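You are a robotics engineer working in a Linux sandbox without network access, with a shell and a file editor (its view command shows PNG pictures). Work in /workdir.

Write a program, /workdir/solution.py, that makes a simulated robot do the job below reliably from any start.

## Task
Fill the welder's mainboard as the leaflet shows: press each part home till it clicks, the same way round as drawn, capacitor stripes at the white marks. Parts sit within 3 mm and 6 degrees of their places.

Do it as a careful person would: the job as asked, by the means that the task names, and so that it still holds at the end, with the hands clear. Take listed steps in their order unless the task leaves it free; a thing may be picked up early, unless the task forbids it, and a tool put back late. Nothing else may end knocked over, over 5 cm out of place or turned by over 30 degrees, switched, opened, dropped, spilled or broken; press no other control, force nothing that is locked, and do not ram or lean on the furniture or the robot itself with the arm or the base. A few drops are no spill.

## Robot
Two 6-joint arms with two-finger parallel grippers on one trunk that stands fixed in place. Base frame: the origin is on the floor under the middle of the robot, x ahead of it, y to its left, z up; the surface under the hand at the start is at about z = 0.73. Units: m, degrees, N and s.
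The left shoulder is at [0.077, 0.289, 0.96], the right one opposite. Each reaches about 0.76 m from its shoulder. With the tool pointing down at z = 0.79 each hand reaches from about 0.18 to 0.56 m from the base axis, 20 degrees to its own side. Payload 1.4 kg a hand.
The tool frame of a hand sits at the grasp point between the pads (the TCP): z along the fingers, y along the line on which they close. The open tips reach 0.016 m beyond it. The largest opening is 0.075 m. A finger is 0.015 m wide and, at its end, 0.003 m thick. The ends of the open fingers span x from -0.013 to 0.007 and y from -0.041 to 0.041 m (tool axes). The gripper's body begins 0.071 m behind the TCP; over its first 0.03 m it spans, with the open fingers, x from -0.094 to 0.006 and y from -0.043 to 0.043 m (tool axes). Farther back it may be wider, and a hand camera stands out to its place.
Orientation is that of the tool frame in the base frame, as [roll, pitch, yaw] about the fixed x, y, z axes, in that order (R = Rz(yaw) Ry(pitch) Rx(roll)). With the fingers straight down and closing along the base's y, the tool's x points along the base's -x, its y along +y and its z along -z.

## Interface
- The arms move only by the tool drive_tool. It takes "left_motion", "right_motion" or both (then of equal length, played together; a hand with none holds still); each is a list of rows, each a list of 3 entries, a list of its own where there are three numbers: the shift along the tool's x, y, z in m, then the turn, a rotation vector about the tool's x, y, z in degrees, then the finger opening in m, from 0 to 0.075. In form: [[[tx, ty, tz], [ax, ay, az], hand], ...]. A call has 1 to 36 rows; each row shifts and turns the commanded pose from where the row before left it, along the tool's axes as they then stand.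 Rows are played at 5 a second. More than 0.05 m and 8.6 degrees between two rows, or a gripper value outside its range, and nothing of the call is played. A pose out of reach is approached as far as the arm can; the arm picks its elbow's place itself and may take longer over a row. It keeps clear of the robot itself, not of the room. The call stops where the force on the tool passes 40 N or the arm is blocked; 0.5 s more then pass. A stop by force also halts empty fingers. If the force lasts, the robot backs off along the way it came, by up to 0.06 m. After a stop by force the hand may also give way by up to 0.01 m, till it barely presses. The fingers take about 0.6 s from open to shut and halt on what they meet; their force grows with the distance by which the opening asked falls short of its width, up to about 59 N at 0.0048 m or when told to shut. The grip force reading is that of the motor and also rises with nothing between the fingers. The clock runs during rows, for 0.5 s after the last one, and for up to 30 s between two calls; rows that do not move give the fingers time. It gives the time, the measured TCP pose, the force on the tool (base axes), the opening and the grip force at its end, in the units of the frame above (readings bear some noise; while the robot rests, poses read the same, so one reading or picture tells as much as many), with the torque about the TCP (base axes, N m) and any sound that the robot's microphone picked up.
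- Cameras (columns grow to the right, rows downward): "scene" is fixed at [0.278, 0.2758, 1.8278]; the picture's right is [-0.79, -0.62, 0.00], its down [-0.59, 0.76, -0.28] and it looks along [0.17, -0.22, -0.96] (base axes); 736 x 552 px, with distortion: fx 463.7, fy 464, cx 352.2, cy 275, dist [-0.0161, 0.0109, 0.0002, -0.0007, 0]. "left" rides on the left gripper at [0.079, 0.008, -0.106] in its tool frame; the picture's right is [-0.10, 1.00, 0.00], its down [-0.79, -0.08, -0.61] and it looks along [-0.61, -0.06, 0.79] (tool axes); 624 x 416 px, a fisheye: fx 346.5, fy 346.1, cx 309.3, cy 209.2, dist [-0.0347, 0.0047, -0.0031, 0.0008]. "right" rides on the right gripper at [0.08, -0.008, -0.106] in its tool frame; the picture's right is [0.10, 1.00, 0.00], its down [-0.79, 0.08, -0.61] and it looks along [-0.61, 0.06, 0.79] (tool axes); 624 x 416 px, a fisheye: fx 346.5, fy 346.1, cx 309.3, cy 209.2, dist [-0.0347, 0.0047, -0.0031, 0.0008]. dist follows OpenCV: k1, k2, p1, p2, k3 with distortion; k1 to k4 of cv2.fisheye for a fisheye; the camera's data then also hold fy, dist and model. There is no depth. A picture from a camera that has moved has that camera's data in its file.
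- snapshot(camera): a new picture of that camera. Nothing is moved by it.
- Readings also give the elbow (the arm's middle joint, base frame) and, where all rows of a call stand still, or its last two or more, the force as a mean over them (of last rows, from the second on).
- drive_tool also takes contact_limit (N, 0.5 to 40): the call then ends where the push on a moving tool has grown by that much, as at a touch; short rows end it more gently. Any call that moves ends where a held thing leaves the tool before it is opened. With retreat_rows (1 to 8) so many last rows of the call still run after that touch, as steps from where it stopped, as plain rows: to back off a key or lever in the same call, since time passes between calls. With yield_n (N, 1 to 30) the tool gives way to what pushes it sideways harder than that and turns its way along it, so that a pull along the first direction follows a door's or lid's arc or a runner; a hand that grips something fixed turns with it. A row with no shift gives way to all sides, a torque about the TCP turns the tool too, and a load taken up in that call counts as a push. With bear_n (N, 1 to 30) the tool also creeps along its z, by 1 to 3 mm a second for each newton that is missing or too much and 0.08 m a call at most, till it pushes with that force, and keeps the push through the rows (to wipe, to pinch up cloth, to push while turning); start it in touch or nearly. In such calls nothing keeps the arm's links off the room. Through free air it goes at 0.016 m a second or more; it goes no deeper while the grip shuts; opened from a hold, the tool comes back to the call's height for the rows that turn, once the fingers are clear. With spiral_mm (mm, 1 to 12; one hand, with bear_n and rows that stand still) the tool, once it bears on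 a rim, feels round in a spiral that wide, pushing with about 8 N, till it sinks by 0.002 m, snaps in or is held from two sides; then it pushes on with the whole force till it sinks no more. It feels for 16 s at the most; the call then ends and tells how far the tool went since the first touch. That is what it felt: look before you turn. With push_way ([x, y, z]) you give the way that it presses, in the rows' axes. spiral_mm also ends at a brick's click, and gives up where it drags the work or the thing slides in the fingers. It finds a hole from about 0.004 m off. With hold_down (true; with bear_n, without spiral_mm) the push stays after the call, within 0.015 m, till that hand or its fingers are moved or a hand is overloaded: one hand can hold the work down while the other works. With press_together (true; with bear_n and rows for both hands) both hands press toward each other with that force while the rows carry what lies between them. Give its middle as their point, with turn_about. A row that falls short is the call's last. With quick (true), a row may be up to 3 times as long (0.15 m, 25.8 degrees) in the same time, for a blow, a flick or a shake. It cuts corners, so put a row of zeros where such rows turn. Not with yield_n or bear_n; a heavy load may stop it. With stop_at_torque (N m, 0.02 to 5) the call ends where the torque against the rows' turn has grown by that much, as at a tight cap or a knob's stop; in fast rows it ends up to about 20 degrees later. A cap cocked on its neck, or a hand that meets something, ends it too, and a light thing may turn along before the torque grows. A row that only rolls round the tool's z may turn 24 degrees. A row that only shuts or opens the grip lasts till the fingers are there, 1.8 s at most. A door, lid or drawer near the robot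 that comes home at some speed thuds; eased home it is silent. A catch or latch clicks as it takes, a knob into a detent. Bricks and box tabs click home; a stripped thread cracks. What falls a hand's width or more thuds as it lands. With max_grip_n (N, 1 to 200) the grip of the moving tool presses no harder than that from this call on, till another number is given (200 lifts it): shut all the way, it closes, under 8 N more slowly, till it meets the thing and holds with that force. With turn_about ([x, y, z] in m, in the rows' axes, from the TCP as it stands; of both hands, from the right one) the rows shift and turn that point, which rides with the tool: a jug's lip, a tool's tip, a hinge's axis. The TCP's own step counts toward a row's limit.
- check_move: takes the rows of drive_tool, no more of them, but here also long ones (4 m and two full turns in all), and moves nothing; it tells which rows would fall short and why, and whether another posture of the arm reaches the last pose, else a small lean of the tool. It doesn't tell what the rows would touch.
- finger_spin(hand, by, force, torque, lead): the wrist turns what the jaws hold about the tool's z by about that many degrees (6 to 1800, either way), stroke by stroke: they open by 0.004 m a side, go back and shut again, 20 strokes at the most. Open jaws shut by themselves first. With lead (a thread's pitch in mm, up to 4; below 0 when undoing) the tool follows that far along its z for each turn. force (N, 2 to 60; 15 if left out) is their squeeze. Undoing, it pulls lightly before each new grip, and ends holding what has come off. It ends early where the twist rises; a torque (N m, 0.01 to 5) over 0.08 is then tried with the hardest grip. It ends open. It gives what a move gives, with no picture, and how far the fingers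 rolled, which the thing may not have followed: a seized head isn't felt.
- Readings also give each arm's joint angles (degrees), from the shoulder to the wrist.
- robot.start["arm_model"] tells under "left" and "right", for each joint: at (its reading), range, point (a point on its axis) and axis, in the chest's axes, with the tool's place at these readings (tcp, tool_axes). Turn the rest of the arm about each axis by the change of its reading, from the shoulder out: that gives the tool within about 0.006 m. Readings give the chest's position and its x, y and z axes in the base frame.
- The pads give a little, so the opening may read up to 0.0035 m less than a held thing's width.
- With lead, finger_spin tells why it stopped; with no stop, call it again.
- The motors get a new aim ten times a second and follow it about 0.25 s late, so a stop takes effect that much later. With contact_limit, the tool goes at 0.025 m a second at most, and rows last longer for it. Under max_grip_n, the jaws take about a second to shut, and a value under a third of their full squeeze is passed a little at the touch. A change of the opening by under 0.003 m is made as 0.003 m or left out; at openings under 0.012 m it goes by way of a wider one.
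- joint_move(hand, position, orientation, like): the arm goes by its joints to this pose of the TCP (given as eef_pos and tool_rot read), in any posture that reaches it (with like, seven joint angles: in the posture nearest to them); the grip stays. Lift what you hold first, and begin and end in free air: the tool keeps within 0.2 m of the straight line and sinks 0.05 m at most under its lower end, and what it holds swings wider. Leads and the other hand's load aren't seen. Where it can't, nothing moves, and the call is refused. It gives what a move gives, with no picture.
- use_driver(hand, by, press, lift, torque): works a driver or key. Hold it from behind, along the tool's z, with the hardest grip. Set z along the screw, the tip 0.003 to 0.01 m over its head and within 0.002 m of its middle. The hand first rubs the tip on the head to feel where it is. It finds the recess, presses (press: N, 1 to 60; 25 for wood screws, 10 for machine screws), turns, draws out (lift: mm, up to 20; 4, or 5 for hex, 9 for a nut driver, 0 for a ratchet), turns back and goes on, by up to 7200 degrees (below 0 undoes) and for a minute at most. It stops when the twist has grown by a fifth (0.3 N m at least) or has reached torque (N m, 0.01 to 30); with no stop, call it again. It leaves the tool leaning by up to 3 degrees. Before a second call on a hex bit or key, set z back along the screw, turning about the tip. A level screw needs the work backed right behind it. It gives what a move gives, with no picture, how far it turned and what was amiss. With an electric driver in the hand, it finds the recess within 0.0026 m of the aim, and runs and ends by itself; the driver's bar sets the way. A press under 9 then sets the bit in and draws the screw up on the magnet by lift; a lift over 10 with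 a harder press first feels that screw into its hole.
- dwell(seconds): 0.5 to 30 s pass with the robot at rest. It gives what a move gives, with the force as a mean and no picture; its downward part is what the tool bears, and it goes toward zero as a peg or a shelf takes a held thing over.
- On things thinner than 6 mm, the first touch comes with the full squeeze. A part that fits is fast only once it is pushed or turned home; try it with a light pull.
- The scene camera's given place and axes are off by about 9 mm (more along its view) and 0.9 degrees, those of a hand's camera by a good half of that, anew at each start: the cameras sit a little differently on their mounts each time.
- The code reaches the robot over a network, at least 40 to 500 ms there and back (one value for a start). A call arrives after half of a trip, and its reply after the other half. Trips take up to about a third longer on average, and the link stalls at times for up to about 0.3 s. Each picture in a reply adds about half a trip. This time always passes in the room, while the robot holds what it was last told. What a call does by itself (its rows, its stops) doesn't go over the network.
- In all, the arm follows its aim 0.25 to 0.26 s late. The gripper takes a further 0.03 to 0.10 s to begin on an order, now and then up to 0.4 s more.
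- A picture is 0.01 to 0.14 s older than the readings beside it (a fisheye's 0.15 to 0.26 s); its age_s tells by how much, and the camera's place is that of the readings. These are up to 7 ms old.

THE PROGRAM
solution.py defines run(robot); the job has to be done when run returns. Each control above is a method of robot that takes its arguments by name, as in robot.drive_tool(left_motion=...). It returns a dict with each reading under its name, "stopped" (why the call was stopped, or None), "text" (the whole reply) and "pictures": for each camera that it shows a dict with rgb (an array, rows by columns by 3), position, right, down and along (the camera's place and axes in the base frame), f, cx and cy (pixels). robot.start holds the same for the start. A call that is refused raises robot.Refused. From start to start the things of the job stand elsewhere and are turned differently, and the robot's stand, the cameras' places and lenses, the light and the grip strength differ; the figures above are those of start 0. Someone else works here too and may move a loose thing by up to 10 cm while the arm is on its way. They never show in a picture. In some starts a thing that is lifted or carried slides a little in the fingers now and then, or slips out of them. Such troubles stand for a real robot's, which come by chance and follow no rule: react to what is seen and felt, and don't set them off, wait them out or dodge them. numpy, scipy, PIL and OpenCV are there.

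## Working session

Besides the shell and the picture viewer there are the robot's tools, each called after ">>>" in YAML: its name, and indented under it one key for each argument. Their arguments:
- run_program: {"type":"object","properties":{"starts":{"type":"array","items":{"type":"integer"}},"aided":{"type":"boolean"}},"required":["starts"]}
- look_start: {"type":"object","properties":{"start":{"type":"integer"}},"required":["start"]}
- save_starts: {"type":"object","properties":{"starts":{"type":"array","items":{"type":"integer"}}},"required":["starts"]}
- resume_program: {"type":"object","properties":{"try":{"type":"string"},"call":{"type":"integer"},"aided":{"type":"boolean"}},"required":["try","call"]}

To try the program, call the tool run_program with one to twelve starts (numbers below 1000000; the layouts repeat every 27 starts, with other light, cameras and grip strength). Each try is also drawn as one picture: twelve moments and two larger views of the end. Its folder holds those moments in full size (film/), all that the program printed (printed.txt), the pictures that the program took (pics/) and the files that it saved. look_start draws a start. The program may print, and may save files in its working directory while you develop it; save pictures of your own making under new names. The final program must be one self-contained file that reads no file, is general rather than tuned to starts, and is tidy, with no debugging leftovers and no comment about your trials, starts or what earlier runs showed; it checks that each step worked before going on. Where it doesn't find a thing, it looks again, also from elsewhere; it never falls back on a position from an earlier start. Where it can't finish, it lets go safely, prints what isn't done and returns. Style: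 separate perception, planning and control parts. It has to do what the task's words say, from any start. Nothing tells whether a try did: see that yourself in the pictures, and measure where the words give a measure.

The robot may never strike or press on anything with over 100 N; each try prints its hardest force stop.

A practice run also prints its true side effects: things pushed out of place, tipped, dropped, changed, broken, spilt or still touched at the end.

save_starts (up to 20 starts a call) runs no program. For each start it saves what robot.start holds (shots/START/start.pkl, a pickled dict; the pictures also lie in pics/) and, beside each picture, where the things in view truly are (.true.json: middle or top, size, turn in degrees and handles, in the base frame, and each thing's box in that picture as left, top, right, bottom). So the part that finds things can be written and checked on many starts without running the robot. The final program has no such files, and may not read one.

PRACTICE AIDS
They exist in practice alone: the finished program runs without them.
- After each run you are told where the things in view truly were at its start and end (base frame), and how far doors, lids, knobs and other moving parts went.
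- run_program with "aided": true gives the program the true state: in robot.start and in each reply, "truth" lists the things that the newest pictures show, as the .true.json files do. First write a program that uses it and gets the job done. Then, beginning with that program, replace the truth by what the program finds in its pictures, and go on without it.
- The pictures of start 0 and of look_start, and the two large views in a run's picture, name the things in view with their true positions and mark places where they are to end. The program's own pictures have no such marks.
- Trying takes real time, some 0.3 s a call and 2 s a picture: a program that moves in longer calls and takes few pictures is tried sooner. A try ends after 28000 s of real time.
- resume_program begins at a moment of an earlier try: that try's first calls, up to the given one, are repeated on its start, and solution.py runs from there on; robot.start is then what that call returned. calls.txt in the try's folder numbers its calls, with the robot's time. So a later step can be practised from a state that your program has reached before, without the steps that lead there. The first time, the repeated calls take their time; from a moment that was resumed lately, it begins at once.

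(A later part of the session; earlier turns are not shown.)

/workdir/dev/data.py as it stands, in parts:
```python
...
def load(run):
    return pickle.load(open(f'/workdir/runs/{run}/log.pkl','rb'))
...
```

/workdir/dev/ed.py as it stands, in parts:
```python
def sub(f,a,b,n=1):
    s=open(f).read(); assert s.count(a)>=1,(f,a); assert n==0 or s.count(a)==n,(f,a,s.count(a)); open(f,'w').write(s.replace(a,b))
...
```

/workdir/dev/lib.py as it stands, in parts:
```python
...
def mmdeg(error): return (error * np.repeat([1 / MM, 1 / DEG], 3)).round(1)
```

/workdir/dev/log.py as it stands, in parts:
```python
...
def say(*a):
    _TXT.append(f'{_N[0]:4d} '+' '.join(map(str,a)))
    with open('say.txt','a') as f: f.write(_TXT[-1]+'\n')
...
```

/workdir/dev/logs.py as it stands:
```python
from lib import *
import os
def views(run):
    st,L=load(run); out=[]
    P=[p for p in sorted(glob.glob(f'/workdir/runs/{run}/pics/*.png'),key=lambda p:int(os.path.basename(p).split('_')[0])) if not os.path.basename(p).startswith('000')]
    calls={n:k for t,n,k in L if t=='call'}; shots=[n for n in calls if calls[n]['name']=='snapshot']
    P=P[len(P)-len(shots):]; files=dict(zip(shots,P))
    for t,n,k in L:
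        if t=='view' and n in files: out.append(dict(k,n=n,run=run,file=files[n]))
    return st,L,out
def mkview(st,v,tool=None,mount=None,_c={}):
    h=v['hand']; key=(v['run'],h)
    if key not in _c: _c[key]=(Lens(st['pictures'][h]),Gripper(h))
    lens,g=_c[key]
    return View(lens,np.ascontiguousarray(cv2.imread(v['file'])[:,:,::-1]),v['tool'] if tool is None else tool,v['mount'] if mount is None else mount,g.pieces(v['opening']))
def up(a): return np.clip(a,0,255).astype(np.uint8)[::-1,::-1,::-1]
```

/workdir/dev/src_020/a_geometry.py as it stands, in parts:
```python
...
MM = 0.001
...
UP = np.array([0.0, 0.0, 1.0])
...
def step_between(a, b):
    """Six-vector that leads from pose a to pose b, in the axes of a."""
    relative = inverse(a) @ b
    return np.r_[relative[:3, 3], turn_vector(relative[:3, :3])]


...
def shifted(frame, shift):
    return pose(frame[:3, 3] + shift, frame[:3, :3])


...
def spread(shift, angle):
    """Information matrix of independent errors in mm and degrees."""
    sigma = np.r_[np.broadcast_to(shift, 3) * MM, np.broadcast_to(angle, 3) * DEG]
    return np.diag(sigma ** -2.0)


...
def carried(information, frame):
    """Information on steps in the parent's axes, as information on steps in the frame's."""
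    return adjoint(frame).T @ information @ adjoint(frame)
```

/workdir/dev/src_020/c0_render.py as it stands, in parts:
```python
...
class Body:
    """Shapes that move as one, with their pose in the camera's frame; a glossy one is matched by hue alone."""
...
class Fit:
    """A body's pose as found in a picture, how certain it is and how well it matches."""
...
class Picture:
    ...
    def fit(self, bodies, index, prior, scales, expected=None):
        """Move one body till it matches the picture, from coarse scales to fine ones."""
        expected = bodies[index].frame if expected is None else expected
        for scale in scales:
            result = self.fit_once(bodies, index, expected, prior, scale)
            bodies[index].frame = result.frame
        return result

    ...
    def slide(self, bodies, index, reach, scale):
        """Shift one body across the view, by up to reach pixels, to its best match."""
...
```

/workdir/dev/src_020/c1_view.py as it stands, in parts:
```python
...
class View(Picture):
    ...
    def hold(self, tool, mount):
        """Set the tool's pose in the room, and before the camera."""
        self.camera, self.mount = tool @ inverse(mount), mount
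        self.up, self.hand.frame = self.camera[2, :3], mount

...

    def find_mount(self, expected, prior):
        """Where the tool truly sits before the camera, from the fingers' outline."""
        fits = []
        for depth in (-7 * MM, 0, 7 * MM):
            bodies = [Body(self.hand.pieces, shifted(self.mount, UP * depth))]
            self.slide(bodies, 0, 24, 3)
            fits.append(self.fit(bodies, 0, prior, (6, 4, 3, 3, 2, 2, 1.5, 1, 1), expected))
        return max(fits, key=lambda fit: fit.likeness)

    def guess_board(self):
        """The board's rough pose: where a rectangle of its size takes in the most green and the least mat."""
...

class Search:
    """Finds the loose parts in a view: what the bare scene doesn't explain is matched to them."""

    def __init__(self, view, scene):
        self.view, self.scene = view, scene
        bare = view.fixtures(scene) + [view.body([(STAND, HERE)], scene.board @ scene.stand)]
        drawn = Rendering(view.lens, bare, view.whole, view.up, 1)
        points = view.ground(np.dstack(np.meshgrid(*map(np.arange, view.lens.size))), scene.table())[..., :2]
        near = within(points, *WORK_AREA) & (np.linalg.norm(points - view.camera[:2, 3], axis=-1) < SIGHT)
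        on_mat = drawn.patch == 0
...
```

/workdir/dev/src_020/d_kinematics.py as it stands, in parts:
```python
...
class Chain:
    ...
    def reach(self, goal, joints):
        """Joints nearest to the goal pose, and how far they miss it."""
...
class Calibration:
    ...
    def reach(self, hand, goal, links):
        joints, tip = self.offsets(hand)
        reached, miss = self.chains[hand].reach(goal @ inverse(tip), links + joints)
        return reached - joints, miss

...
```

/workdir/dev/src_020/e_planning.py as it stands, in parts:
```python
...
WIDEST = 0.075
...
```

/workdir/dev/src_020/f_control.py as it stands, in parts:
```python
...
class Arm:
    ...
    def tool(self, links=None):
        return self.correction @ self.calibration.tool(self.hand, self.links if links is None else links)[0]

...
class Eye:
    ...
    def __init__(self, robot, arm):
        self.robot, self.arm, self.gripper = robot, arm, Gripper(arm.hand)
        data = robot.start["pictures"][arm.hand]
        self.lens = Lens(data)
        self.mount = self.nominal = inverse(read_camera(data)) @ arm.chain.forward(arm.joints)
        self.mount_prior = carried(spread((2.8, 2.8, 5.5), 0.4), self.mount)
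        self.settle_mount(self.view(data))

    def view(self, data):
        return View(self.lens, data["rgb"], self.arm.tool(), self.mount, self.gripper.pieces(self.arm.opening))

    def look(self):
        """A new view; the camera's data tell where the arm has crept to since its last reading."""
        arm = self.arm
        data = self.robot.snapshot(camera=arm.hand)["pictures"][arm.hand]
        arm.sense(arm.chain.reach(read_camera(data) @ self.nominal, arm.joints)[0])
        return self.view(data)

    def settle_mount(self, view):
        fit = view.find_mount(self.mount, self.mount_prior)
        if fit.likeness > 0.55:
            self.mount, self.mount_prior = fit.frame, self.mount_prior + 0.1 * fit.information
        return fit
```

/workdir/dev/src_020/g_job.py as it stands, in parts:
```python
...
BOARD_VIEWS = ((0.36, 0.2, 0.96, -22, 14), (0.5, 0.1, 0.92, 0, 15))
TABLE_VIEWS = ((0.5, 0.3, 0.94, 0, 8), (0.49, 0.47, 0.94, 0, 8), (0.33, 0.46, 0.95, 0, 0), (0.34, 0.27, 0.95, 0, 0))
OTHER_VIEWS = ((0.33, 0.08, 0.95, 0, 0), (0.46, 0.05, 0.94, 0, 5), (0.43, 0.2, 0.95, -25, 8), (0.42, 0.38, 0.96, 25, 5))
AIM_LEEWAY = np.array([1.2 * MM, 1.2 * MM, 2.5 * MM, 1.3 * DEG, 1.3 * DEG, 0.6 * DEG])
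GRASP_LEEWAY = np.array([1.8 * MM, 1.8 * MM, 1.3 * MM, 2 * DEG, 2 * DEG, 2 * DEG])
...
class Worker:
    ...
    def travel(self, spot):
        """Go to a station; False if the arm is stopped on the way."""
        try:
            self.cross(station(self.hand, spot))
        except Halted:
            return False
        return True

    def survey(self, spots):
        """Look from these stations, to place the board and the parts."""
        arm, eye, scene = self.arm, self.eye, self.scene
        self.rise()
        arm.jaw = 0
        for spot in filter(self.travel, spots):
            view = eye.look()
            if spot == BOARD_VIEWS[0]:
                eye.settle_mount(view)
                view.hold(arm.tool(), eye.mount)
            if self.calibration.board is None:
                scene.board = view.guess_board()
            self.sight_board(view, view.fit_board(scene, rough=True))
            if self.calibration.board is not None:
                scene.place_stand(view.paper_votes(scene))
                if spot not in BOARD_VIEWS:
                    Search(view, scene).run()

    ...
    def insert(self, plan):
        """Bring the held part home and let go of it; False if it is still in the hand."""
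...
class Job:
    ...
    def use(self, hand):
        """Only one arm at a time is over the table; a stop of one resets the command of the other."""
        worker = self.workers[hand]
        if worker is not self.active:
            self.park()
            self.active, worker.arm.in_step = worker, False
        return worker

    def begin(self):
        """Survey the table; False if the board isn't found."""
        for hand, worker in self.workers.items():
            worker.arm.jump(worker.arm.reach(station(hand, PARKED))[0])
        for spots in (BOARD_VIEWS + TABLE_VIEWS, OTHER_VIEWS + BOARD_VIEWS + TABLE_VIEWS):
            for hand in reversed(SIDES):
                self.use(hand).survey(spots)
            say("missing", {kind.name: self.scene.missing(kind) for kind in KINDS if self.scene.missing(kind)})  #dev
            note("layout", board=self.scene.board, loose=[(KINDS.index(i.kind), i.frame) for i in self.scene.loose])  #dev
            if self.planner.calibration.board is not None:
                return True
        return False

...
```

View /tmp/a.png

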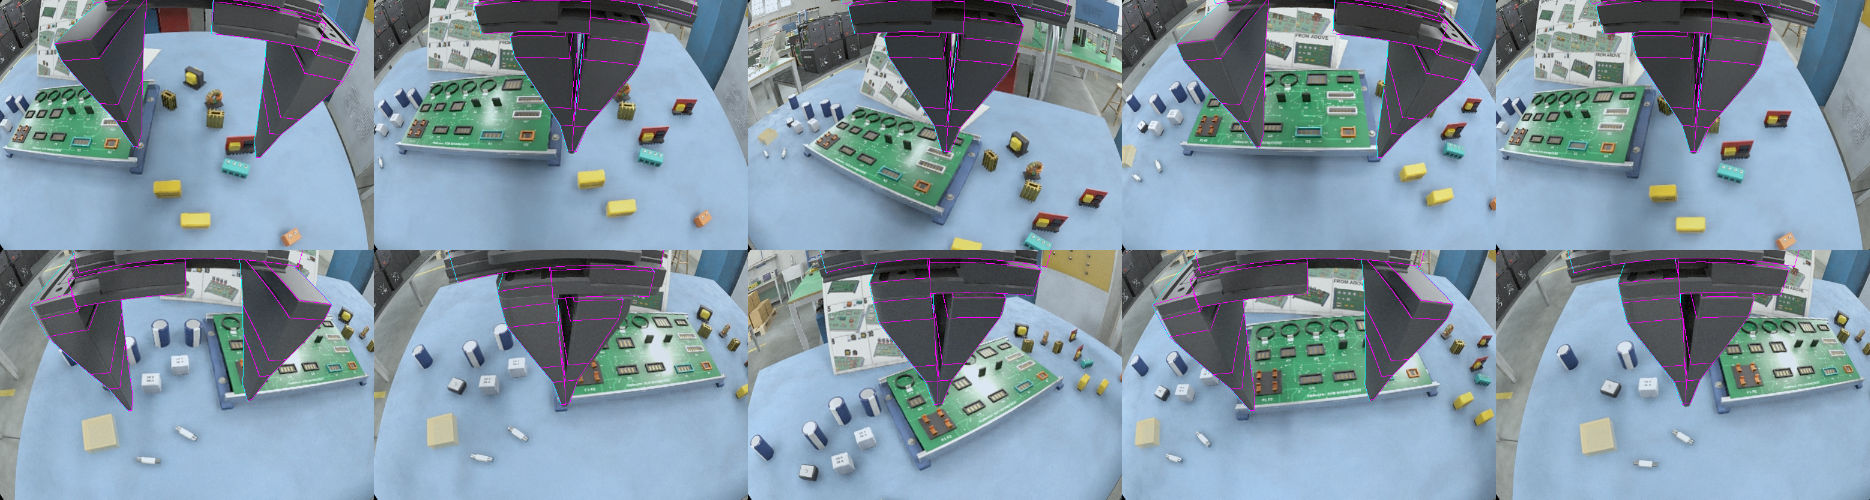

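```bash
cd /workdir/dev; cat > m5.py <<'E'
from ov import *
import time
SC=(6,4,3,3,2,2,1.5,1,1)
def chain(W,start,nominal,prior):
    bodies=[Body(W[0].hand.pieces,start)]
    W[0].slide(bodies,0,45,3)
    f=W[0].fit(bodies,0,prior,SC,nominal)
    g=W[1].fit([Body(W[1].hand.pieces,f.frame)],0,prior+0.1*f.information,(2,1.5,1,1))
    return f,g
runs=sys.argv[1:]
for run in runs:
    st,L,V=views(run)
    for h in ('right','left'):
        nominal=[k for t,n,k in L if t=='view' and k['hand']==h][0]['mount']
        prior=carried(spread((2.8, 2.8, 5.5), 0.4), nominal)
        vs=[v for v in V if v['hand']==h]
        print(run,h,'old',mmdeg(step_between(nominal,vs[0]['mount'])))
        for i,j in ((0,2),(3,4)):
            W=[mkview(st,vs[i]),mkview(st,vs[j])]
            t=time.time()
            F=[chain(W,shifted(nominal,UP*d*MM),nominal,prior) for d in range(-21,22,7)]
            b=max(F,key=lambda f:f[0].likeness+f[1].likeness)
            wrong=[f for f in F if np.linalg.norm(step_between(f[1].frame,b[1].frame)[:3])>2*MM]
            w=max(wrong,key=lambda f:f[0].likeness+f[1].likeness)
            print('   ',i,[round(float(x.likeness),2) for x in b],[x.support for x in b],mmdeg(step_between(nominal,b[1].frame)),'n',7-len(wrong),'wrong',[round(float(x.likeness),2) for x in w],[x.support for x in w],mmdeg(step_between(b[1].frame,w[1].frame))[:3],round(time.time()-t,1),flush=True)
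E
export OMP_NUM_THREADS=1; (python3 m5.py 023_start59 023_start31 023_start40 023_start61 > /tmp/m4a.txt &  python3 m5.py 023_start32 023_start66 023_start84 023_start9 > /tmp/m4b.txt; wait); cat /tmp/m4a.txt /tmp/m4b.txt
```

```text
023_start59 right old [-1.1  0.6  7.7  2.   1.5  1.7]
    0 [0.68, 0.77] [15074, 8069] [  9.6  -7.  -11.6   0.   -0.5   0.2] n 2 wrong [0.64, 0.28] [8479, 2247] [-19.1  -5.7  10.5] 4.7
    3 [0.67, 0.81] [15574, 9190] [  9.4  -7.2 -11.6   0.2  -0.6   0.2] n 2 wrong [0.61, 0.32] [8895, 1494] [-17.1  -3.6  10.3] 4.5
023_start59 left old [11.  -0.5 -7.7 -0.3 -0.7 -0.3]
    0 [0.72, 0.78] [17484, 7834] [10.3 -0.2 -7.9 -0.5 -1.4 -0. ] n 2 wrong [0.66, 0.74] [8543, 4588] [-15.9   4.6  11.5] 4.7
    3 [0.67, 0.73] [16724, 9468] [10.3 -0.3 -7.9 -0.4 -1.3 -0.2] n 2 wrong [0.47, 0.33] [13682, 5074] [ 4.  -2.  -8.8] 4.8
023_start31 right old [-13.2  -0.4   7.2   0.2  -0.7   0.5]
    0 [0.74, 0.82] [12734, 7114] [-13.8  -0.7   6.9   0.2  -1.4   0.2] n 3 wrong [0.55, 0.41] [11352, 5103] [ 5.   1.8 -9.3] 4.3
    3 [0.71, 0.83] [13420, 8498] [-14.2  -0.7   6.9   0.3  -1.6   0.2] n 3 wrong [0.47, 0.24] [11302, 4942] [  7.8  -4.3 -14.9] 4.1
023_start31 left old [ 2.8 -1.2 -5.5  0.5 -0.1 -0.2]
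    0 [0.7, 0.77] [15938, 5969] [ 2.4 -1.  -5.5  0.3 -0.4 -0.1] n 2 wrong [0.63, 0.73] [7964, 3289] [-19.7   4.9  11.6] 4.3
    3 [0.63, 0.75] [16560, 8452] [ 2.  -1.1 -5.7  0.4 -0.8 -0.2] n 2 wrong [0.48, 0.22] [14254, 5118] [  7.2   4.3 -13.6] 4.5
023_start40 right old [  8.9   2.7 -13.2   0.3  -0.3   0.3]
    0 [0.83, 0.89] [14062, 7061] [  8.    2.5 -13.5   0.4  -1.1   0.2] n 2 wrong [0.51, 0.13] [11584, 6681] [-10.   -3.9  18.9] 4.6
    3 [0.76, 0.85] [14318, 7456] [  7.9   2.5 -13.5   0.4  -1.2   0.3] n 2 wrong [0.45, 0.07] [14270, 8345] [-3.8  3.1 10.8] 4.4
023_start40 left old [ 4.   2.5 -1.2 -0.1 -0.8  0.4]
    0 [0.73, 0.66] [16430, 10302] [ 3.5  2.8 -1.4 -0.2 -1.3  0.5] n 3 wrong [0.67, 0.65] [8752, 4847] [-15.1   4.5  13.2] 4.0
    3 [0.69, 0.71] [17032, 11388] [ 3.2  2.7 -1.3 -0.1 -1.3  0.5] n 3 wrong [0.5, 0.24] [14100, 8613] [-2.4 -4.6  3.7] 3.9
023_start61 right old [ 9.9 -5.1 -9.5  0.3 -0.5  0.6]
    0 [0.83, 0.81] [16360, 8530] [ 9.2 -5.4 -9.6  0.4 -1.   0.5] n 3 wrong [0.45, 0.54] [12422, 6759] [-2.4 -0.   4.2] 3.9
    3 [0.76, 0.81] [16368, 11354] [ 9.2 -5.3 -9.6  0.4 -0.9  0.6] n 2 wrong [0.69, 0.6] [8051, 5701] [-15.1  -5.1  11.2] 4.0
023_start61 left old [-6.2  2.1  4.2  0.1  0.3 -0.7]
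    0 [0.76, 0.78] [13766, 7747] [-6.8  2.3  4.1  0.1 -0.1 -0.5] n 4 wrong [0.6, 0.32] [10968, 6794] [ 4.9 -1.6 -8.9] 3.8
    3 [0.74, 0.8] [13586, 9010] [-7.2  2.4  4.  -0.1 -0.5 -0.6] n 2 wrong [0.42, 0.53] [12374, 7016] [ 4.7  0.9 -7. ] 3.6
023_start32 right old [-6.9  2.2  8.6  0.1 -0.1 -0. ]
    0 [0.79, 0.82] [12888, 7204] [-7.8  1.9  8.3  0.1 -1.  -0.4] n 3 wrong [0.31, 0.62] [12186, 5605] [  7.5  -1.  -14.6] 4.7
    3 [0.72, 0.73] [13880, 8579] [-7.8  2.1  8.4 -0.  -0.9 -0.3] n 3 wrong [0.37, 0.33] [11754, 5899] [ 5.   1.6 -9.1] 4.4
023_start32 left old [-9.6  4.7 -0.7  0.  -0.3 -0.7]
    0 [0.76, 0.8] [13030, 7552] [-10.2   5.   -0.9   0.   -0.7  -0.5] n 4 wrong [0.55, 0.53] [10416, 5114] [ 5.  -2.1 -8.3] 4.1
    3 [0.71, 0.79] [13370, 9314] [-10.5   5.1  -1.1  -0.1  -1.1  -0.4] n 3 wrong [0.49, 0.22] [9830, 6361] [ 5.5 -1.8 -8.4] 4.2
023_start66 right old [-1.6  2.9 -6.  -0.2 -0.4  0.6]
    0 [0.81, 0.86] [14086, 6589] [-2.4  2.7 -6.3 -0.3 -1.2  0.4] n 2 wrong [0.58, 0.46] [10506, 4292] [ 4.7  1.9 -8.7] 4.4
    3 [0.77, 0.83] [14356, 8786] [-2.6  2.6 -6.3 -0.1 -1.4  0.4] n 2 wrong [0.56, 0.39] [10174, 4866] [ 5.   1.7 -9.1] 4.5
023_start66 left old [-1.8  2.7 10.  -0.2 -0.5 -0.7]
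    0 [0.69, 0.75] [14950, 9064] [-2.9  2.9  9.9 -0.3 -1.3 -0.7] n 3 wrong [0.48, 0.44] [12830, 7421] [ 4.1 -1.7 -8.5] 4.5
    3 [0.65, 0.73] [15998, 10270] [-2.8  2.8 10.  -0.4 -1.2 -0.7] n 4 wrong [0.38, 0.2] [16686, 8691] [  7.1   4.3 -15. ] 4.6
023_start84 right old [-7.5 -3.6  6.   0.5 -0.7  0.5]
    0 [0.82, 0.81] [12822, 8037] [-8.  -4.   5.8  0.6 -1.1  0.4] n 3 wrong [0.58, 0.73] [11284, 6305] [ 2.4 -0.4 -3.8] 4.3
    3 [0.76, 0.79] [12820, 8377] [-8.3 -4.1  5.9  0.7 -1.1  0.1] n 4 wrong [0.42, 0.25] [11206, 6824] [  5.3  -0.3 -12.4] 4.3
023_start84 left old [ 8.2 -2.2 -7.5  0.2 -0.  -0.3]
    0 [0.76, 0.78] [16122, 7225] [ 7.7 -2.1 -7.8  0.3 -0.6 -0.1] n 3 wrong [0.7, 0.62] [7144, 4462] [-21.    5.1  13. ] 3.7
    3 [0.64, 0.79] [14992, 9404] [ 7.4 -2.  -7.8  0.2 -0.8 -0.1] n 2 wrong [0.62, 0.45] [6156, 4882] [-20.9   5.4  13.1] 3.8
023_start9 right old [-2.6 -4.5 -0.6  0.6 -0.2  1.1]
    0 [0.8, 0.82] [13336, 8509] [-3.5 -4.8 -0.9  0.5 -1.   0.7] n 3 wrong [0.54, 0.4] [10716, 5913] [ 4.4  2.2 -8.6] 3.7
    3 [0.76, 0.8] [12582, 9328] [-3.7 -4.9 -0.9  0.7 -1.1  0.6] n 3 wrong [0.42, 0.47] [10750, 6928] [ 4.  -0.6 -6.3] 3.6
023_start9 left old [ 8.8 -1.4 -4.9 -0.  -0.  -0.1]
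    0 [0.79, 0.72] [14108, 7779] [ 8.4 -1.1 -5.1 -0.  -0.4 -0. ] n 3 wrong [0.6, 0.61] [7165, 3791] [-18.6   4.6  12.4] 3.9
    3 [0.72, 0.77] [14880, 10314] [ 8.  -1.1 -5.2 -0.  -0.9 -0.1] n 2 wrong [0.49, 0.22] [11688, 6667] [ 4.  -1.7 -8.5] 3.7
```

```bash
cd /workdir/dev; cat ed.py; cat > /tmp/e.py <<'E'
import sys; sys.path.insert(0,'/workdir/dev')
from ed import sub
sub('src/c1_view.py','''    def find_mount(self, expected, prior):
        """Where the tool truly sits before the camera, from the fingers' outline."""
        fits = []
        for depth in (-7 * MM, 0, 7 * MM):
            bodies = [Body(self.hand.pieces, shifted(self.mount, UP * depth))]
            self.slide(bodies, 0, 24, 3)
            fits.append(self.fit(bodies, 0, prior, (6, 4, 3, 3, 2, 2, 1.5, 1, 1), expected))
        return max(fits, key=lambda fit: fit.likeness)

''','')
sub('src/c1_view.py','''class Search:
''','''def find_mount(opened, shut):
    """Where the tool truly sits before the camera, from views of the open and of the shut fingers."""
    prior, pairs = carried(spread((2.8, 2.8, 5.5), 0.4), opened.mount), []
    for depth in np.arange(-21, 22, 7) * MM:
        bodies = [Body(opened.hand.pieces, shifted(opened.mount, UP * depth))]
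        opened.slide(bodies, 0, 45, 3)
        first = opened.fit(bodies, 0, prior, (6, 4, 3, 3, 2, 2, 1.5, 1, 1), opened.mount)
        bodies = [Body(shut.hand.pieces, first.frame)]
        pairs.append((first, shut.fit(bodies, 0, prior + 0.1 * first.information, (2, 1.5, 1, 1))))
    first, second = max(pairs, key=lambda pair: sum(fit.likeness * fit.support for fit in pair))
    return Fit(second.frame, likeness=min(first.likeness, second.likeness))


class Search:
''')
sub('src/f_control.py','''        self.mount_prior = carried(spread((2.8, 2.8, 5.5), 0.4), self.mount)
        self.settle_mount(self.view(data))
''','')
sub('src/f_control.py','''
    def settle_mount(self, view):
        fit = view.find_mount(self.mount, self.mount_prior)
        if fit.likeness > 0.55:
            self.mount, self.mount_prior = fit.frame, self.mount_prior + 0.1 * fit.information
        return fit
''','')
sub('src/g_job.py','''            if spot == BOARD_VIEWS[0]:
                eye.settle_mount(view)
                view.hold(arm.tool(), eye.mount)
''','')
sub('src/g_job.py','''    def survey(self, spots):
''','''    def settle_eye(self):
        """Find the camera's place on the hand, from one pair of stations or else from another."""
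        fits = []
        for spots in MOUNT_VIEWS:
            views = []
            for opening, spot in zip((WIDEST, 0), spots):
                self.arm.jaw = opening
                self.travel(spot)
                views.append(self.eye.look())
            fits.append(find_mount(*views))
            say("mount", self.hand, round(float(fits[-1].likeness), 2), mmdeg(step_between(self.eye.nominal, fits[-1].frame)))  #dev
            if fits[-1].likeness > 0.55:
                break
        self.eye.mount = max(fits, key=lambda fit: fit.likeness).frame

    def survey(self, spots):
''')
sub('src/g_job.py','''AIM_LEEWAY =''','''MOUNT_VIEWS = ((TABLE_VIEWS[3], BOARD_VIEWS[0]), (OTHER_VIEWS[0], TABLE_VIEWS[3]))
AIM_LEEWAY =''')
sub('src/g_job.py','''                self.use(hand).survey(spots)
            say("missing"''','''                self.use(hand).settle_eye()
                self.use(hand).survey(spots)
            say("missing"''')
E
python3 /tmp/e.py; grep -n "def begin" -A16 src/g_job.py; grep -n "def survey" -A18 src/g_job.py; grep -n "class Eye" -A22 src/f_control.py
```

```text
def sub(f,a,b,n=1):
    s=open(f).read(); assert s.count(a)>=1,(f,a); assert n==0 or s.count(a)==n,(f,a,s.count(a)); open(f,'w').write(s.replace(a,b))
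def between(f,a,b,new):
    s=open(f).read(); i=s.index(a); j=s.index(b,i) if b else len(s); open(f,'w').write(s[:i]+new+s[j:])
396:    def begin(self):
397-        """Survey the table; False if the board isn't found."""
398-        for hand, worker in self.workers.items():
399-            worker.arm.jump(worker.arm.reach(station(hand, PARKED))[0])
400-        for spots in (BOARD_VIEWS + TABLE_VIEWS, OTHER_VIEWS + BOARD_VIEWS + TABLE_VIEWS):
401-            for hand in reversed(SIDES):
402-                self.use(hand).settle_eye()
403-                self.use(hand).survey(spots)
404-            say("missing", {kind.name: self.scene.missing(kind) for kind in KINDS if self.scene.missing(kind)})  #dev
405-            note("layout", board=self.scene.board, loose=[(KINDS.index(i.kind), i.frame) for i in self.scene.loose])  #dev
406-            if self.planner.calibration.board is not None:
407-                return True
408-        return False
409-
410-    def search(self, kinds):
411-        """Look round, first where the part in work was last, till all parts of these kinds are found."""
412-        last = self.scene.sought.frame[:2, 3]
101:    def survey(self, spots):
102-        """Look from these stations, to place the board and the parts."""
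103-        arm, eye, scene = self.arm, self.eye, self.scene
104-        self.rise()
105-        arm.jaw = 0
106-        for spot in filter(self.travel, spots):
107-            view = eye.look()
108-            if self.calibration.board is None:
109-                scene.board = view.guess_board()
110-            self.sight_board(view, view.fit_board(scene, rough=True))
111-            if self.calibration.board is not None:
112-                scene.place_stand(view.paper_votes(scene))
113-                if spot not in BOARD_VIEWS:
114-                    Search(view, scene).run()
115-
116-    def sight_board(self, view, fit):
117-        """Learn the arm's errors from the board's fit in a view."""
118-        seen = inverse(view.mount) @ fit.frame
119-        if fit.likeness > 0.55 and self.calibration.sight(self.hand, self.arm.links, seen, fit.information):
237:class Eye:
238-    """A hand's camera."""
239-
240-    def __init__(self, robot, arm):
241-        self.robot, self.arm, self.gripper = robot, arm, Gripper(arm.hand)
242-        data = robot.start["pictures"][arm.hand]
243-        self.lens = Lens(data)
244-        self.mount = self.nominal = inverse(read_camera(data)) @ arm.chain.forward(arm.joints)
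245-
246-    def view(self, data):
247-        return View(self.lens, data["rgb"], self.arm.tool(), self.mount, self.gripper.pieces(self.arm.opening))
248-
249-    def look(self):
250-        """A new view; the camera's data tell where the arm has crept to since its last reading."""
251-        arm = self.arm
252-        data = self.robot.snapshot(camera=arm.hand)["pictures"][arm.hand]
253-        arm.sense(arm.chain.reach(read_camera(data) @ self.nominal, arm.joints)[0])
254-        return self.view(data)
```

```bash
cd /workdir/runs; for s in 34 87; do echo == $s; sed -n '/PLAN C6/,/PLAN Q1/p' 022_start$s/say.txt | cut -c1-170; done; grep -h -E "EASED|crosswise|missing|out of step" 022*/say.txt | cut -c1-150
```

```text
== 34
 312 PLAN C6 right tilt 15 side 1 cost 3.9 [ 0.304 -0.292  0.726] 
 317 look True True [] [ 1.9 -0.   0.1  0.4 -1.2 -1.1] 0.84
 319 down [  1.6  -0.2 -31.    0.3  -0.4   0. ] [ 1.4  0.6  1.2 -0.2  0.7  1.5] 0.77
 322 down [ 1.6  0.5 -2.6 -0.1 -0.4  0.1] [ 0.8  0.3 -0.5  0.1 -0.3  0.2] 0.79
 324 shut 39.0 40.0 [ 0.  -0.5  0.3 -0.4  0.  -0.2]
 329 hover  [  4.1 -10.7  19.4] [-10.5   2.3  -0.4] b0.75 p0.76 -0.4  
 331 hover  [ 2.5 -9.8 10.9] [-10.1   3.2  -0.2] b0.72 p0.78 -0.5  
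 332 !! stopped in row 5 (right hand): the force on the tool passed its limit at 40 N (the readings are from after the stop); the commanded pose is now the measured one [
 333 end    [  8.9 -22.   -4. ] [-13.4   0.8  -0.2] b0.70 p0.75 -0.3  
 334 out of step [ 0.1  1.8 -0.6  4.3  0.   0.1]
 338 out of step [ 0.1  0.8 -1.6  1.6 -0.   0.3]
 339 hover  [-3.5 -5.4 24.7] [-9.   4.3  0.1] b0.77 p0.82 -0.1  
 340 !! stopped in row 6 (right hand): the force on the tool passed its limit at 40 N (the readings are from after the stop); the commanded pose is now the measured one [
 341 end    [  6.8 -19.7  -4. ] [-12.5   1.   -0.6] b0.68 p0.78 -0.2  
 342 out of step [-0.   3.2 -2.4  3.7  0.   0.1]
 346 out of step [ 0.1  0.8 -1.9  0.9  0.2 -0.1]
 347 hover  [ 2.9 -6.8 21. ] [-9.8  4.1 -0.1] b0.76 p0.73 -0.5  
 348 !! stopped in row 7 (right hand): the force on the tool passed its limit at 40 N (the readings are from after the stop); the commanded pose is now the measured one [
 349 end    [ 4.5 -7.6  2.3] [-10.5   2.6  -0.7] b0.70 p0.78 -0.2  
 350 out of step [ 0.1  1.3 -1.1  3.3 -0.   0.1]
 352 RESULT C6 put back
 359 set down [-0.9  0.1  0.7  0.1  0.1 -0. ] p0.73 -0.5 [-2.8, 0.3, 1.4]
 361 PLAN C6 right tilt 20 side 1 cost 1.5 [ 0.359 -0.28   0.724] 
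 363 look True True [] [ 0.4  5.   0.9 -0.6  0.2 -2.1] 0.85
 365 down [ -0.3   0.3 -32.1  -0.2   0.   -0.2] [ 0.9  0.5 -0.4 -0.2 -0.7  0.6] 0.81
 367 down [ 1.6  0.6 -3.5  0.1 -0.1  0.2] [-1.1 -0.4 -1.  -0.1 -0.9  0.1] 0.89
 370 shut 39.0 40.0 [-0.7  0.5  0.2  0.1  0.   0.1]
 375 hover  [-2.7 -1.5 27.3] [-9.2  2.8 -0.9] b0.74 p0.86 0.6  
 377 hover  [-3.6 -3.8 10.7] [-10.2   4.9   0.7] b0.70 p0.85 0.5  
 378 aim    [-4.9 -2.2  9.3] [-9.2  4.3  0.2]   
 380 touch  [-4.8 -4.9  1.4] [-9.7  3.8  0.3]   
 383 sweep  [-0.2  1.1  1.8] [-9.9  3.1  0.1] b0.64 p0.80 0.7  
 384 F6     [-1.2  0.5  0.5] [ 0.1 -0.5  0.4]   F5.1
 385 F13    [-2.5 -1.4 -4. ] [-0.2 -0.3  0.5]   F14.9
 386 heard  snap
 386 F19    [-1.9 -2.9 -7.9] [-0.5 -0.4  0.5]  SNAP F23.8
 388 RESULT C6 0
 390 PLAN Q1 right tilt 25 side -1 cost 0.4 [ 0.376 -0.202  0.727] 
== 87
 308 PLAN C6 right tilt 20 side 1 cost 4.5 [ 0.317 -0.272  0.724] 
 310 look True True [] [ 0.7  0.1 -0.9  0.7 -0.6 -0.5] 0.88
 312 down [  1.9  -0.8 -29.8  -0.1  -0.7   0.1] [-0.6  0.1  0.   0.2  0.2  0.6] 0.85
 314 down [ 2.5  0.4 -2.7  0.1 -0.5  0.1] [ 0.4 -0.3  1.2 -0.2  1.  -0.3] 0.83
 318 shut 39.2 40.0 [ 1.5  1.   0.7  0.2 -0.2  0.2]
 321 regrasp b0.73 p0.77 -10.4 SLIP [ -0.2  -0.3 -10.4  -0.    0.1   0.7]
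 321 RESULT C6 put back
 328 set down [ 1.7  0.3  0.5  0.2 -0.4  0.2] p0.83 -0.2 [-2.2, -0.5, 0.6]
 330 PLAN C6 left tilt 20 side -1 cost 0.0 [ 0.362 -0.04   0.723] 
 335 look True True [] [-2.5 -0.7  3.2 -0.  -0.6 -0.2] 0.87
 337 down [ -1.    0.8 -33.1   0.3   0.2  -0.2] [ 0.4 -0.3 -0.3 -0.2 -0.8 -0.1] 0.86
 339 down [ 0.9 -1.7 -4.3  0.1  0.3  0.4] [ 0.3  0.2 -0.1 -0.2 -1.  -0.4] 0.94
 341 shut 39.0 40.0 [-0.4 -0.3  0.3  0.3  0.4 -0.1]
 346 hover  [ 4.3 -2.3 24.3] [-9.7 -4.1 -0.8] b0.72 p0.80 -0.1  
 348 hover  [ 2.7 -3.6 13.2] [-9.9 -3.3  0.4] b0.70 p0.82 -0.0  
 349 aim    [ 5.3 -2.2 10. ] [-9.8 -3.8  0.1]   
 351 touch  [ 4.8 -5.3  1.9] [-10.5  -3.2  -0. ]   
 354 sweep  [-0.5  1.1  0.7] [-10.3  -2.9   0.4] b0.68 p0.81 -0.2  
 355 F6     [0.6 1.7 0.3] [0.2 0.2 0.1]   F4.1
 356 F13    [ 0.7  0.1 -2.7] [-0.   0.3 -0. ]   F16.7
 357 heard  snap
 357 F19    [-0.2 -2.5 -6.2] [-0.3  0.6 -0.1]  SNAP F23.4
 359 RESULT C6 0
 361 PLAN Q1 right tilt 30 side -1 cost 0.7 [ 0.425 -0.259  0.72 ] 
  13 out of step [ 0.1 -2.2  1.8  1.8  0.2  0. ]
  35 missing {'card': -1}
 334 out of step [ 0.1  1.8 -0.6  4.3  0.   0.1]
 338 out of step [ 0.1  0.8 -1.6  1.6 -0.   0.3]
 342 out of step [-0.   3.2 -2.4  3.7  0.   0.1]
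 346 out of step [ 0.1  0.8 -1.9  0.9  0.2 -0.1]
 350 out of step [ 0.1  1.3 -1.1  3.3 -0.   0.1]
 486 out of step [-0.1  0.9 -1.5  1.1 -0.1  0.1]
 553 out of step [ 0.1 -2.   0.4 -0.3  0.1  0.1]
  33 missing {}
 247 out of step [-0.2 -0.6  2.  -0.9 -0.1  0.1]
 342 out of step [-0.   0.4 -1.5  0.5 -0.2 -0.2]
 449 out of step [-0.2 -0.4 -1.5  0.8 -0.  -0.1]
 501 out of step [ 0.3 -2.2  2.7 -3.2  0.1  0.1]
  33 missing {}
 301 out of step [-0.3  1.2 -1.6  0.6 -0.   0. ]
 526 out of step [ 0.  -0.7  1.5 -1.6 -0.   0. ]
  33 missing {'bridge': -3}
 447 out of step [ 0.1 -1.3  1.6  1.4 -0.1 -0. ]
1123 out of step [-0.2 -0.7  1.5 -1.   0.   0. ]
  13 out of step [-0.   1.6 -2.6  1.  -0.  -0.3]
  30 out of step [ 0.1 -1.7  2.9 -1.2 -0.2  0.2]
  37 missing {}
 506 out of step [ 0.2 -1.6  1.1 -1.3 -0.   0. ]
 544 out of step [ 0.  -1.2  1.6 -0.7  0.1  0.1]
  13 out of step [ 0.3 -1.4  2.6 -1.4 -0.1  0.2]
  35 missing {}
  46 out of step [ 0.1  1.2 -1.7  0.5 -0.   0.3]
 482 out of step [-0.1 -1.6  0.4 -0.6  0.   0. ]
 559 out of step [ 0.1  0.5 -1.5  0.7  0.1 -0.1]
  13 out of step [ 0.1  2.4 -4.8  2.5 -0.2 -0.1]
  30 out of step [ 0.4 -0.8  2.  -0.6  0.1 -0. ]
  37 missing {'choke': 1}
 112 out of step [ 0.  -1.2  2.5 -1.5 -0.1  0.1]
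 129 out of step [-0.1  2.  -2.7  3.2  0.1 -0.2]
 383 out of step [ 0.1 -0.5  1.9 -1.   0.4  0.1]
 538 out of step [ 0.1 -1.3  1.5 -0.7 -0.   0.1]
 558 out of step [-0.3 -1.2  2.1 -1.7  0.  -0.1]
  13 out of step [0.5 0.3 1.5 1.5 0.2 0.1]
  17 out of step [ 0.   1.  -2.7  1.5  0.3 -0.1]
  32 out of step [ 0.2 -0.7  1.3  1.6  0.2  0.1]
  39 missing {}
 493 out of step [-0.4  0.2 -1.6 -0.1  0.1  0. ]
  33 missing {}
 484 out of step [ 0.  -2.   1.4 -1.1  0.   0.1]
  13 out of step [ 0.2 -1.2  2.3 -1.4 -0.2  0.1]
  35 missing {'fuse': -1}
 100 crosswise
 318 out of step [-0.1  0.5 -1.5  0.9 -0.   0.1]
 504 out of step [ 0.1 -1.9  1.3 -1.6  0.  -0.1]
 505 out of step [ 0.3 -0.9  1.2 -1.6  0.   0.1]
  13 out of step [ 0.5  0.5 -0.6  1.7  0.2 -0.1]
  35 missing {}
 578 out of step [ 0.2 -1.6  2.1 -2.5 -0.  -0. ]
  33 missing {}
 514 out of step [ 0.1 -1.6  0.7 -0.9  0.   0.1]
```

```bash
cd /workdir/dev; cat > m6.py <<'E'
from logs import *
run,a,b,h=sys.argv[1],int(sys.argv[2]),int(sys.argv[3]),sys.argv[4]
st,L=load(run)
for t,n,k in L:
    if a<=n<=b:
        if t=='call' and k['name']!='snapshot':
            r=k['reply']; rows=k['args'].get(h+'_motion',[])
            print(n,k['name'],len(rows),r.get(h+'_joint angles'),r.get(h+'_eef_pos'),r.get(h+'_force'),(r['stopped'] or '')[:60], re.findall('out of reach.*|clear.*|slow.*',r['text'])[:1])
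            if len(sys.argv)>5 and rows: print(np.array([np.r_[np.array(x[0])*1000,x[1]] for x in rows]))
        if t=='view': print(n,'  view cmd',np.degrees(k['command']).round(1),'links',np.degrees(k['links']).round(1))
E
python3 m6.py 022_start34 324 352 right; cat src/d_kinematics.py
```

```text
324 drive_tool 2 [1.4, 15.8, 0.0, 145.2, 0.1, 87.4, -7.9] [0.3248, -0.292, 0.7603] [-1.5, 1.1, 3.9]  []
325 drive_tool 12 [1.4, -3.6, 0.0, 136.3, 27.6, 87.4, -7.9] [0.3245, -0.2921, 0.8605] [0.3, 0.8, -4.4]  []
326 drive_tool 15 [39.6, 53.5, 0.0, 52.5, 57.9, 99.0, 39.6] [0.4589, 0.0323, 0.8651] [-8.3, -8.6, -1.4]  []
327   view cmd [40.  55.1 51.1 59.2 99.8 40.2] links [39.4 53.4 52.4 57.9 98.9 39.6]
328 drive_tool 10 [36.4, 69.1, 0.0, 32.4, 69.4, 90.6, 39.1] [0.4655, 0.0309, 0.8212] [-12.1, -8.1, -1.7]  []
329   view cmd [35.9 71.3 29.5 71.4 89.6 38.5] links [36.6 69.  32.4 69.4 90.7 39.2]
330 drive_tool 7 [36.4, 73.7, 0.0, 25.8, 71.5, 90.0, 38.9] [0.4692, 0.0354, 0.8101] [-0.9, -0.7, -0.4]  []
331   view cmd [36.2 74.6 24.2 72.4 89.1 38.2] links [36.6 74.  25.5 71.8 90.1 39. ]
332 drive_tool 6 [36.4, 74.1, 0.0, 27.5, 71.4, 89.0, 38.4] [0.4618, 0.0336, 0.7999] [0.6, -0.3, 2.5] stopped in row 5 (right hand): the force on the tool passed  []
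333   view cmd [36.4 74.1 27.5 71.3 89.  38.4] links [36.4 74.4 27.2 71.7 89.  38.4]
334 drive_tool 9 [36.0, 65.7, 0.0, 25.6, 75.3, 89.0, 38.3] [0.4701, 0.035, 0.8813] [7.8, 6.3, -0.5]  []
335 joint_move 0 [36.1, 64.6, 0.0, 27.3, 73.7, 89.1, 38.3] [0.4719, 0.0375, 0.8843] [-8.1, -5.4, -3.0]  []
336 dwell 0 [36.2, 65.2, 0.0, 25.6, 74.2, 89.1, 38.3] [0.4737, 0.0395, 0.8866] [1.5, 2.0, 0.8]  []
337   view cmd [36.1 65.6 25.1 75.4 89.  38.3] links [36.2 65.4 25.2 74.4 89.1 38.4]
338 drive_tool 9 [36.7, 71.9, 0.0, 26.6, 70.7, 89.7, 39.1] [0.4708, 0.042, 0.8229] [-9.6, -6.9, -0.6]  []
339   view cmd [37.2 74.  23.3 71.1 90.5 40.1] links [36.5 72.  26.3 70.8 89.7 39. ]
340 drive_tool 7 [36.6, 75.0, 0.0, 27.6, 71.9, 89.5, 39.0] [0.457, 0.0313, 0.7912] [7.7, 6.2, 0.6] stopped in row 6 (right hand): the force on the tool passed  []
341   view cmd [36.6 75.  27.6 71.9 89.5 39. ] links [36.6 75.5 27.  72.3 89.6 39.1]
342 drive_tool 9 [36.3, 65.4, 0.0, 27.4, 76.2, 89.5, 39.0] [0.4616, 0.0311, 0.8753] [9.5, 8.1, -0.4]  []
343 joint_move 0 [36.4, 64.9, 0.0, 28.6, 75.6, 89.5, 39.0] [0.4604, 0.0317, 0.8747] [-0.7, -0.3, -1.8]  []
344 dwell 0 [36.4, 64.5, 0.0, 28.9, 75.2, 89.5, 39.0] [0.4615, 0.0327, 0.8768] [-7.0, -5.2, -2.5]  []
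345   view cmd [36.5 65.2 26.9 76.3 89.5 39. ] links [36.4 64.4 29.  75.1 89.5 39.1]
346 drive_tool 8 [35.8, 72.1, 0.0, 26.9, 71.3, 89.8, 38.7] [0.4726, 0.0324, 0.8191] [-9.9, -5.8, -1.1]  []
347   view cmd [35.5 74.2 23.3 71.  90.7 37.9] links [36.  72.  26.9 71.3 89.6 38.8]
348 drive_tool 7 [36.2, 73.3, 0.0, 27.7, 69.2, 89.8, 38.8] [0.4728, 0.0365, 0.8055] [7.8, 5.8, 1.0] stopped in row 7 (right hand): the force on the tool passed  []
349   view cmd [36.2 73.3 27.7 69.2 89.8 38.8] links [36.1 73.9 26.8 69.8 89.8 38.7]
350 drive_tool 9 [35.8, 66.3, 0.0, 26.1, 73.5, 89.8, 38.7] [0.4769, 0.0352, 0.8742] [-4.0, -2.3, -6.0]  []
351 joint_move 0 [36.0, 67.1, 0.0, 25.1, 73.8, 89.9, 38.7] [0.4764, 0.0375, 0.8718] [4.5, 2.4, -0.4]  []
352 dwell 0 [36.0, 67.1, 0.0, 25.1, 73.8, 89.9, 38.7] [0.4764, 0.0375, 0.8718] [4.2, 3.7, 0.6]  []


# --------------------------------------------------------------- Arm model

JOINTS = [0, 1, 3, 4, 5, 6]
SHOULDER, ELBOW = 1, 2
ELBOW_MIN = 25 * DEG


class Chain:
    """Forward and inverse kinematics of one arm, as its motors read."""

    def __init__(self, start, hand):
        model = start["arm_model"][hand]
        chest = pose(start["chest position"], np.array(start["chest axes"]).T)
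        self.zero = np.radians(model["at"])[JOINTS]
        self.limits = np.radians(model["range"])[JOINTS].T
        self.limits[0, ELBOW] = ELBOW_MIN
        self.points = apply(chest, np.array(model["point"])[JOINTS])
        axes = np.array(model["axis"])[JOINTS] @ chest[:3, :3].T
        self.axes = axes / np.linalg.norm(axes, axis=1, keepdims=True)
        tool = chest @ pose(model["tcp"], np.array(model["tool_axes"]).T)
        self.tool = pose(tool[:3, 3], turn(turn_vector(tool[:3, :3])))

    def solve(self, joints):
        """Tool pose and its Jacobian in the base axes."""
        frame, axes, points = np.eye(4), [], []
        for axis, point, angle in zip(self.axes, self.points, joints - self.zero):
            axes.append(frame[:3, :3] @ axis)
            points.append(apply(frame, point))
            rotation = turn(axis * angle)
            frame = frame @ pose(point - rotation @ point, rotation)
        frame = frame @ self.tool
        axes = np.array(axes)
        return frame, np.vstack([np.cross(axes, frame[:3, 3] - points).T, axes.T])

    def forward(self, joints):
        return self.solve(joints)[0]

    def reach(self, goal, joints):
        """Joints nearest to the goal pose, and how far they miss it."""
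        weight = np.array([1, 1, 1, 0.3, 0.3, 0.3])
        for _ in range(30):
            frame, jacobian = self.solve(joints)
            error = weight * pose_error(frame, goal)
            free = np.ones(6, bool)
            for _ in range(2):
                usable = weight[:, None] * jacobian * free
                step = np.linalg.solve(usable.T @ usable + 1e-5 * np.eye(6), usable.T @ error)
                free &= np.where(step > 0, joints < self.limits[1], joints > self.limits[0])
                if free.all():
                    break
            step *= min(1.0, 0.4 / max(np.abs(step).max(), 1e-9))
            moved = np.clip(joints + step, *self.limits)
            if np.abs(moved - joints).max() < 1e-5:
                break
            joints = moved
        return joints, np.linalg.norm(error)

    def read(self, reply, hand):
        """Joint angles refined by the finer reading of the tool's pose."""
        joints = np.radians(reply[hand + "_joint angles"])[JOINTS]
        frame, jacobian = self.solve(joints)
        error = pose_error(frame, read_pose(reply, hand))
        weight = spread(0.08, 0.05)
        normal = jacobian.T @ weight @ jacobian + np.eye(6) / (0.04 * DEG) ** 2
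        return joints + np.linalg.solve(normal, jacobian.T @ weight @ error)


def pose_error(frame, goal):
    """Shift and turn from a pose to a goal, in the base axes."""
    return np.r_[goal[:3, 3] - frame[:3, 3], turn_vector(goal[:3, :3] @ frame[:3, :3].T)]


def read_pose(reply, hand):
    rotation = Rotation.from_euler("xyz", reply[hand + "_tool_rot"], degrees=True)
    return pose(reply[hand + "_eef_pos"], rotation.as_matrix())


def read_camera(data):
    return pose(data["position"], turn(turn_vector(np.array([data["right"], data["down"], data["along"]]).T)))


class Calibration:
    """Each arm's joint and tool offsets and the board's pose, filtered from sightings of the board."""

    def __init__(self, chains):
        self.chains = chains
        self.slots = {hand: np.arange(12) + 12 * k for k, hand in enumerate(chains)}
        self.state = np.zeros(30)
        arm = np.r_[np.array([1.5, 0.7, 0.7, 2, 2, 2]) * DEG, [1.5 * MM] * 2, 2.5 * MM, [0.3 * DEG] * 3]
        board = np.r_[0.1, 0.1, 6 * MM, 0.1 * DEG, 0.1 * DEG, 20 * DEG]
        self.covariance = np.diag(np.r_[arm, arm, board] ** 2)
        self.board = None

    def offsets(self, hand):
        values = self.state[self.slots[hand]]
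        return values[:6], step_pose(values[6:])

    def tool(self, hand, links):
        """The true tool pose, and its Jacobian in the base axes."""
        joints, tip = self.offsets(hand)
        frame, jacobian = self.chains[hand].solve(links + joints)
        return frame @ tip, jacobian

    def reach(self, hand, goal, links):
        joints, tip = self.offsets(hand)
        reached, miss = self.chains[hand].reach(goal @ inverse(tip), links + joints)
        return reached - joints, miss

    def sight(self, hand, links, seen, information):
        """Take in the board's pose as seen in the tool's frame; False if it can't be right."""
        if self.board is None:
            found = self.tool(hand, links)[0] @ seen
            self.board = upright((*found[:2, 3], TABLE + BOARD_HEIGHT), yaw_of(found))
        tool, jacobian = self.tool(hand, links)
        error = step_between(tool @ seen, self.board)
        lever = adjoint(inverse(seen))
        slope = np.zeros((6, 30))
        slope[:, self.slots[hand]] = -lever @ np.c_[adjoint(pose(rotation=tool[:3, :3].T)) @ jacobian, np.eye(6)]
        slope[:, 24:] = np.eye(6)
        noise = 4 * np.linalg.inv(information + spread(50, 20)) + lever @ np.linalg.inv(spread(0.7, 0.15)) @ lever.T
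        weight = np.linalg.inv(slope @ self.covariance @ slope.T + noise)
        if error @ weight @ error > 100:
            return False
        gain = self.covariance @ slope.T @ weight
        step = -gain @ error
        self.state += step
        self.board = self.board @ step_pose(step[24:])
        self.covariance -= gain @ slope @ self.covariance
        return True
```

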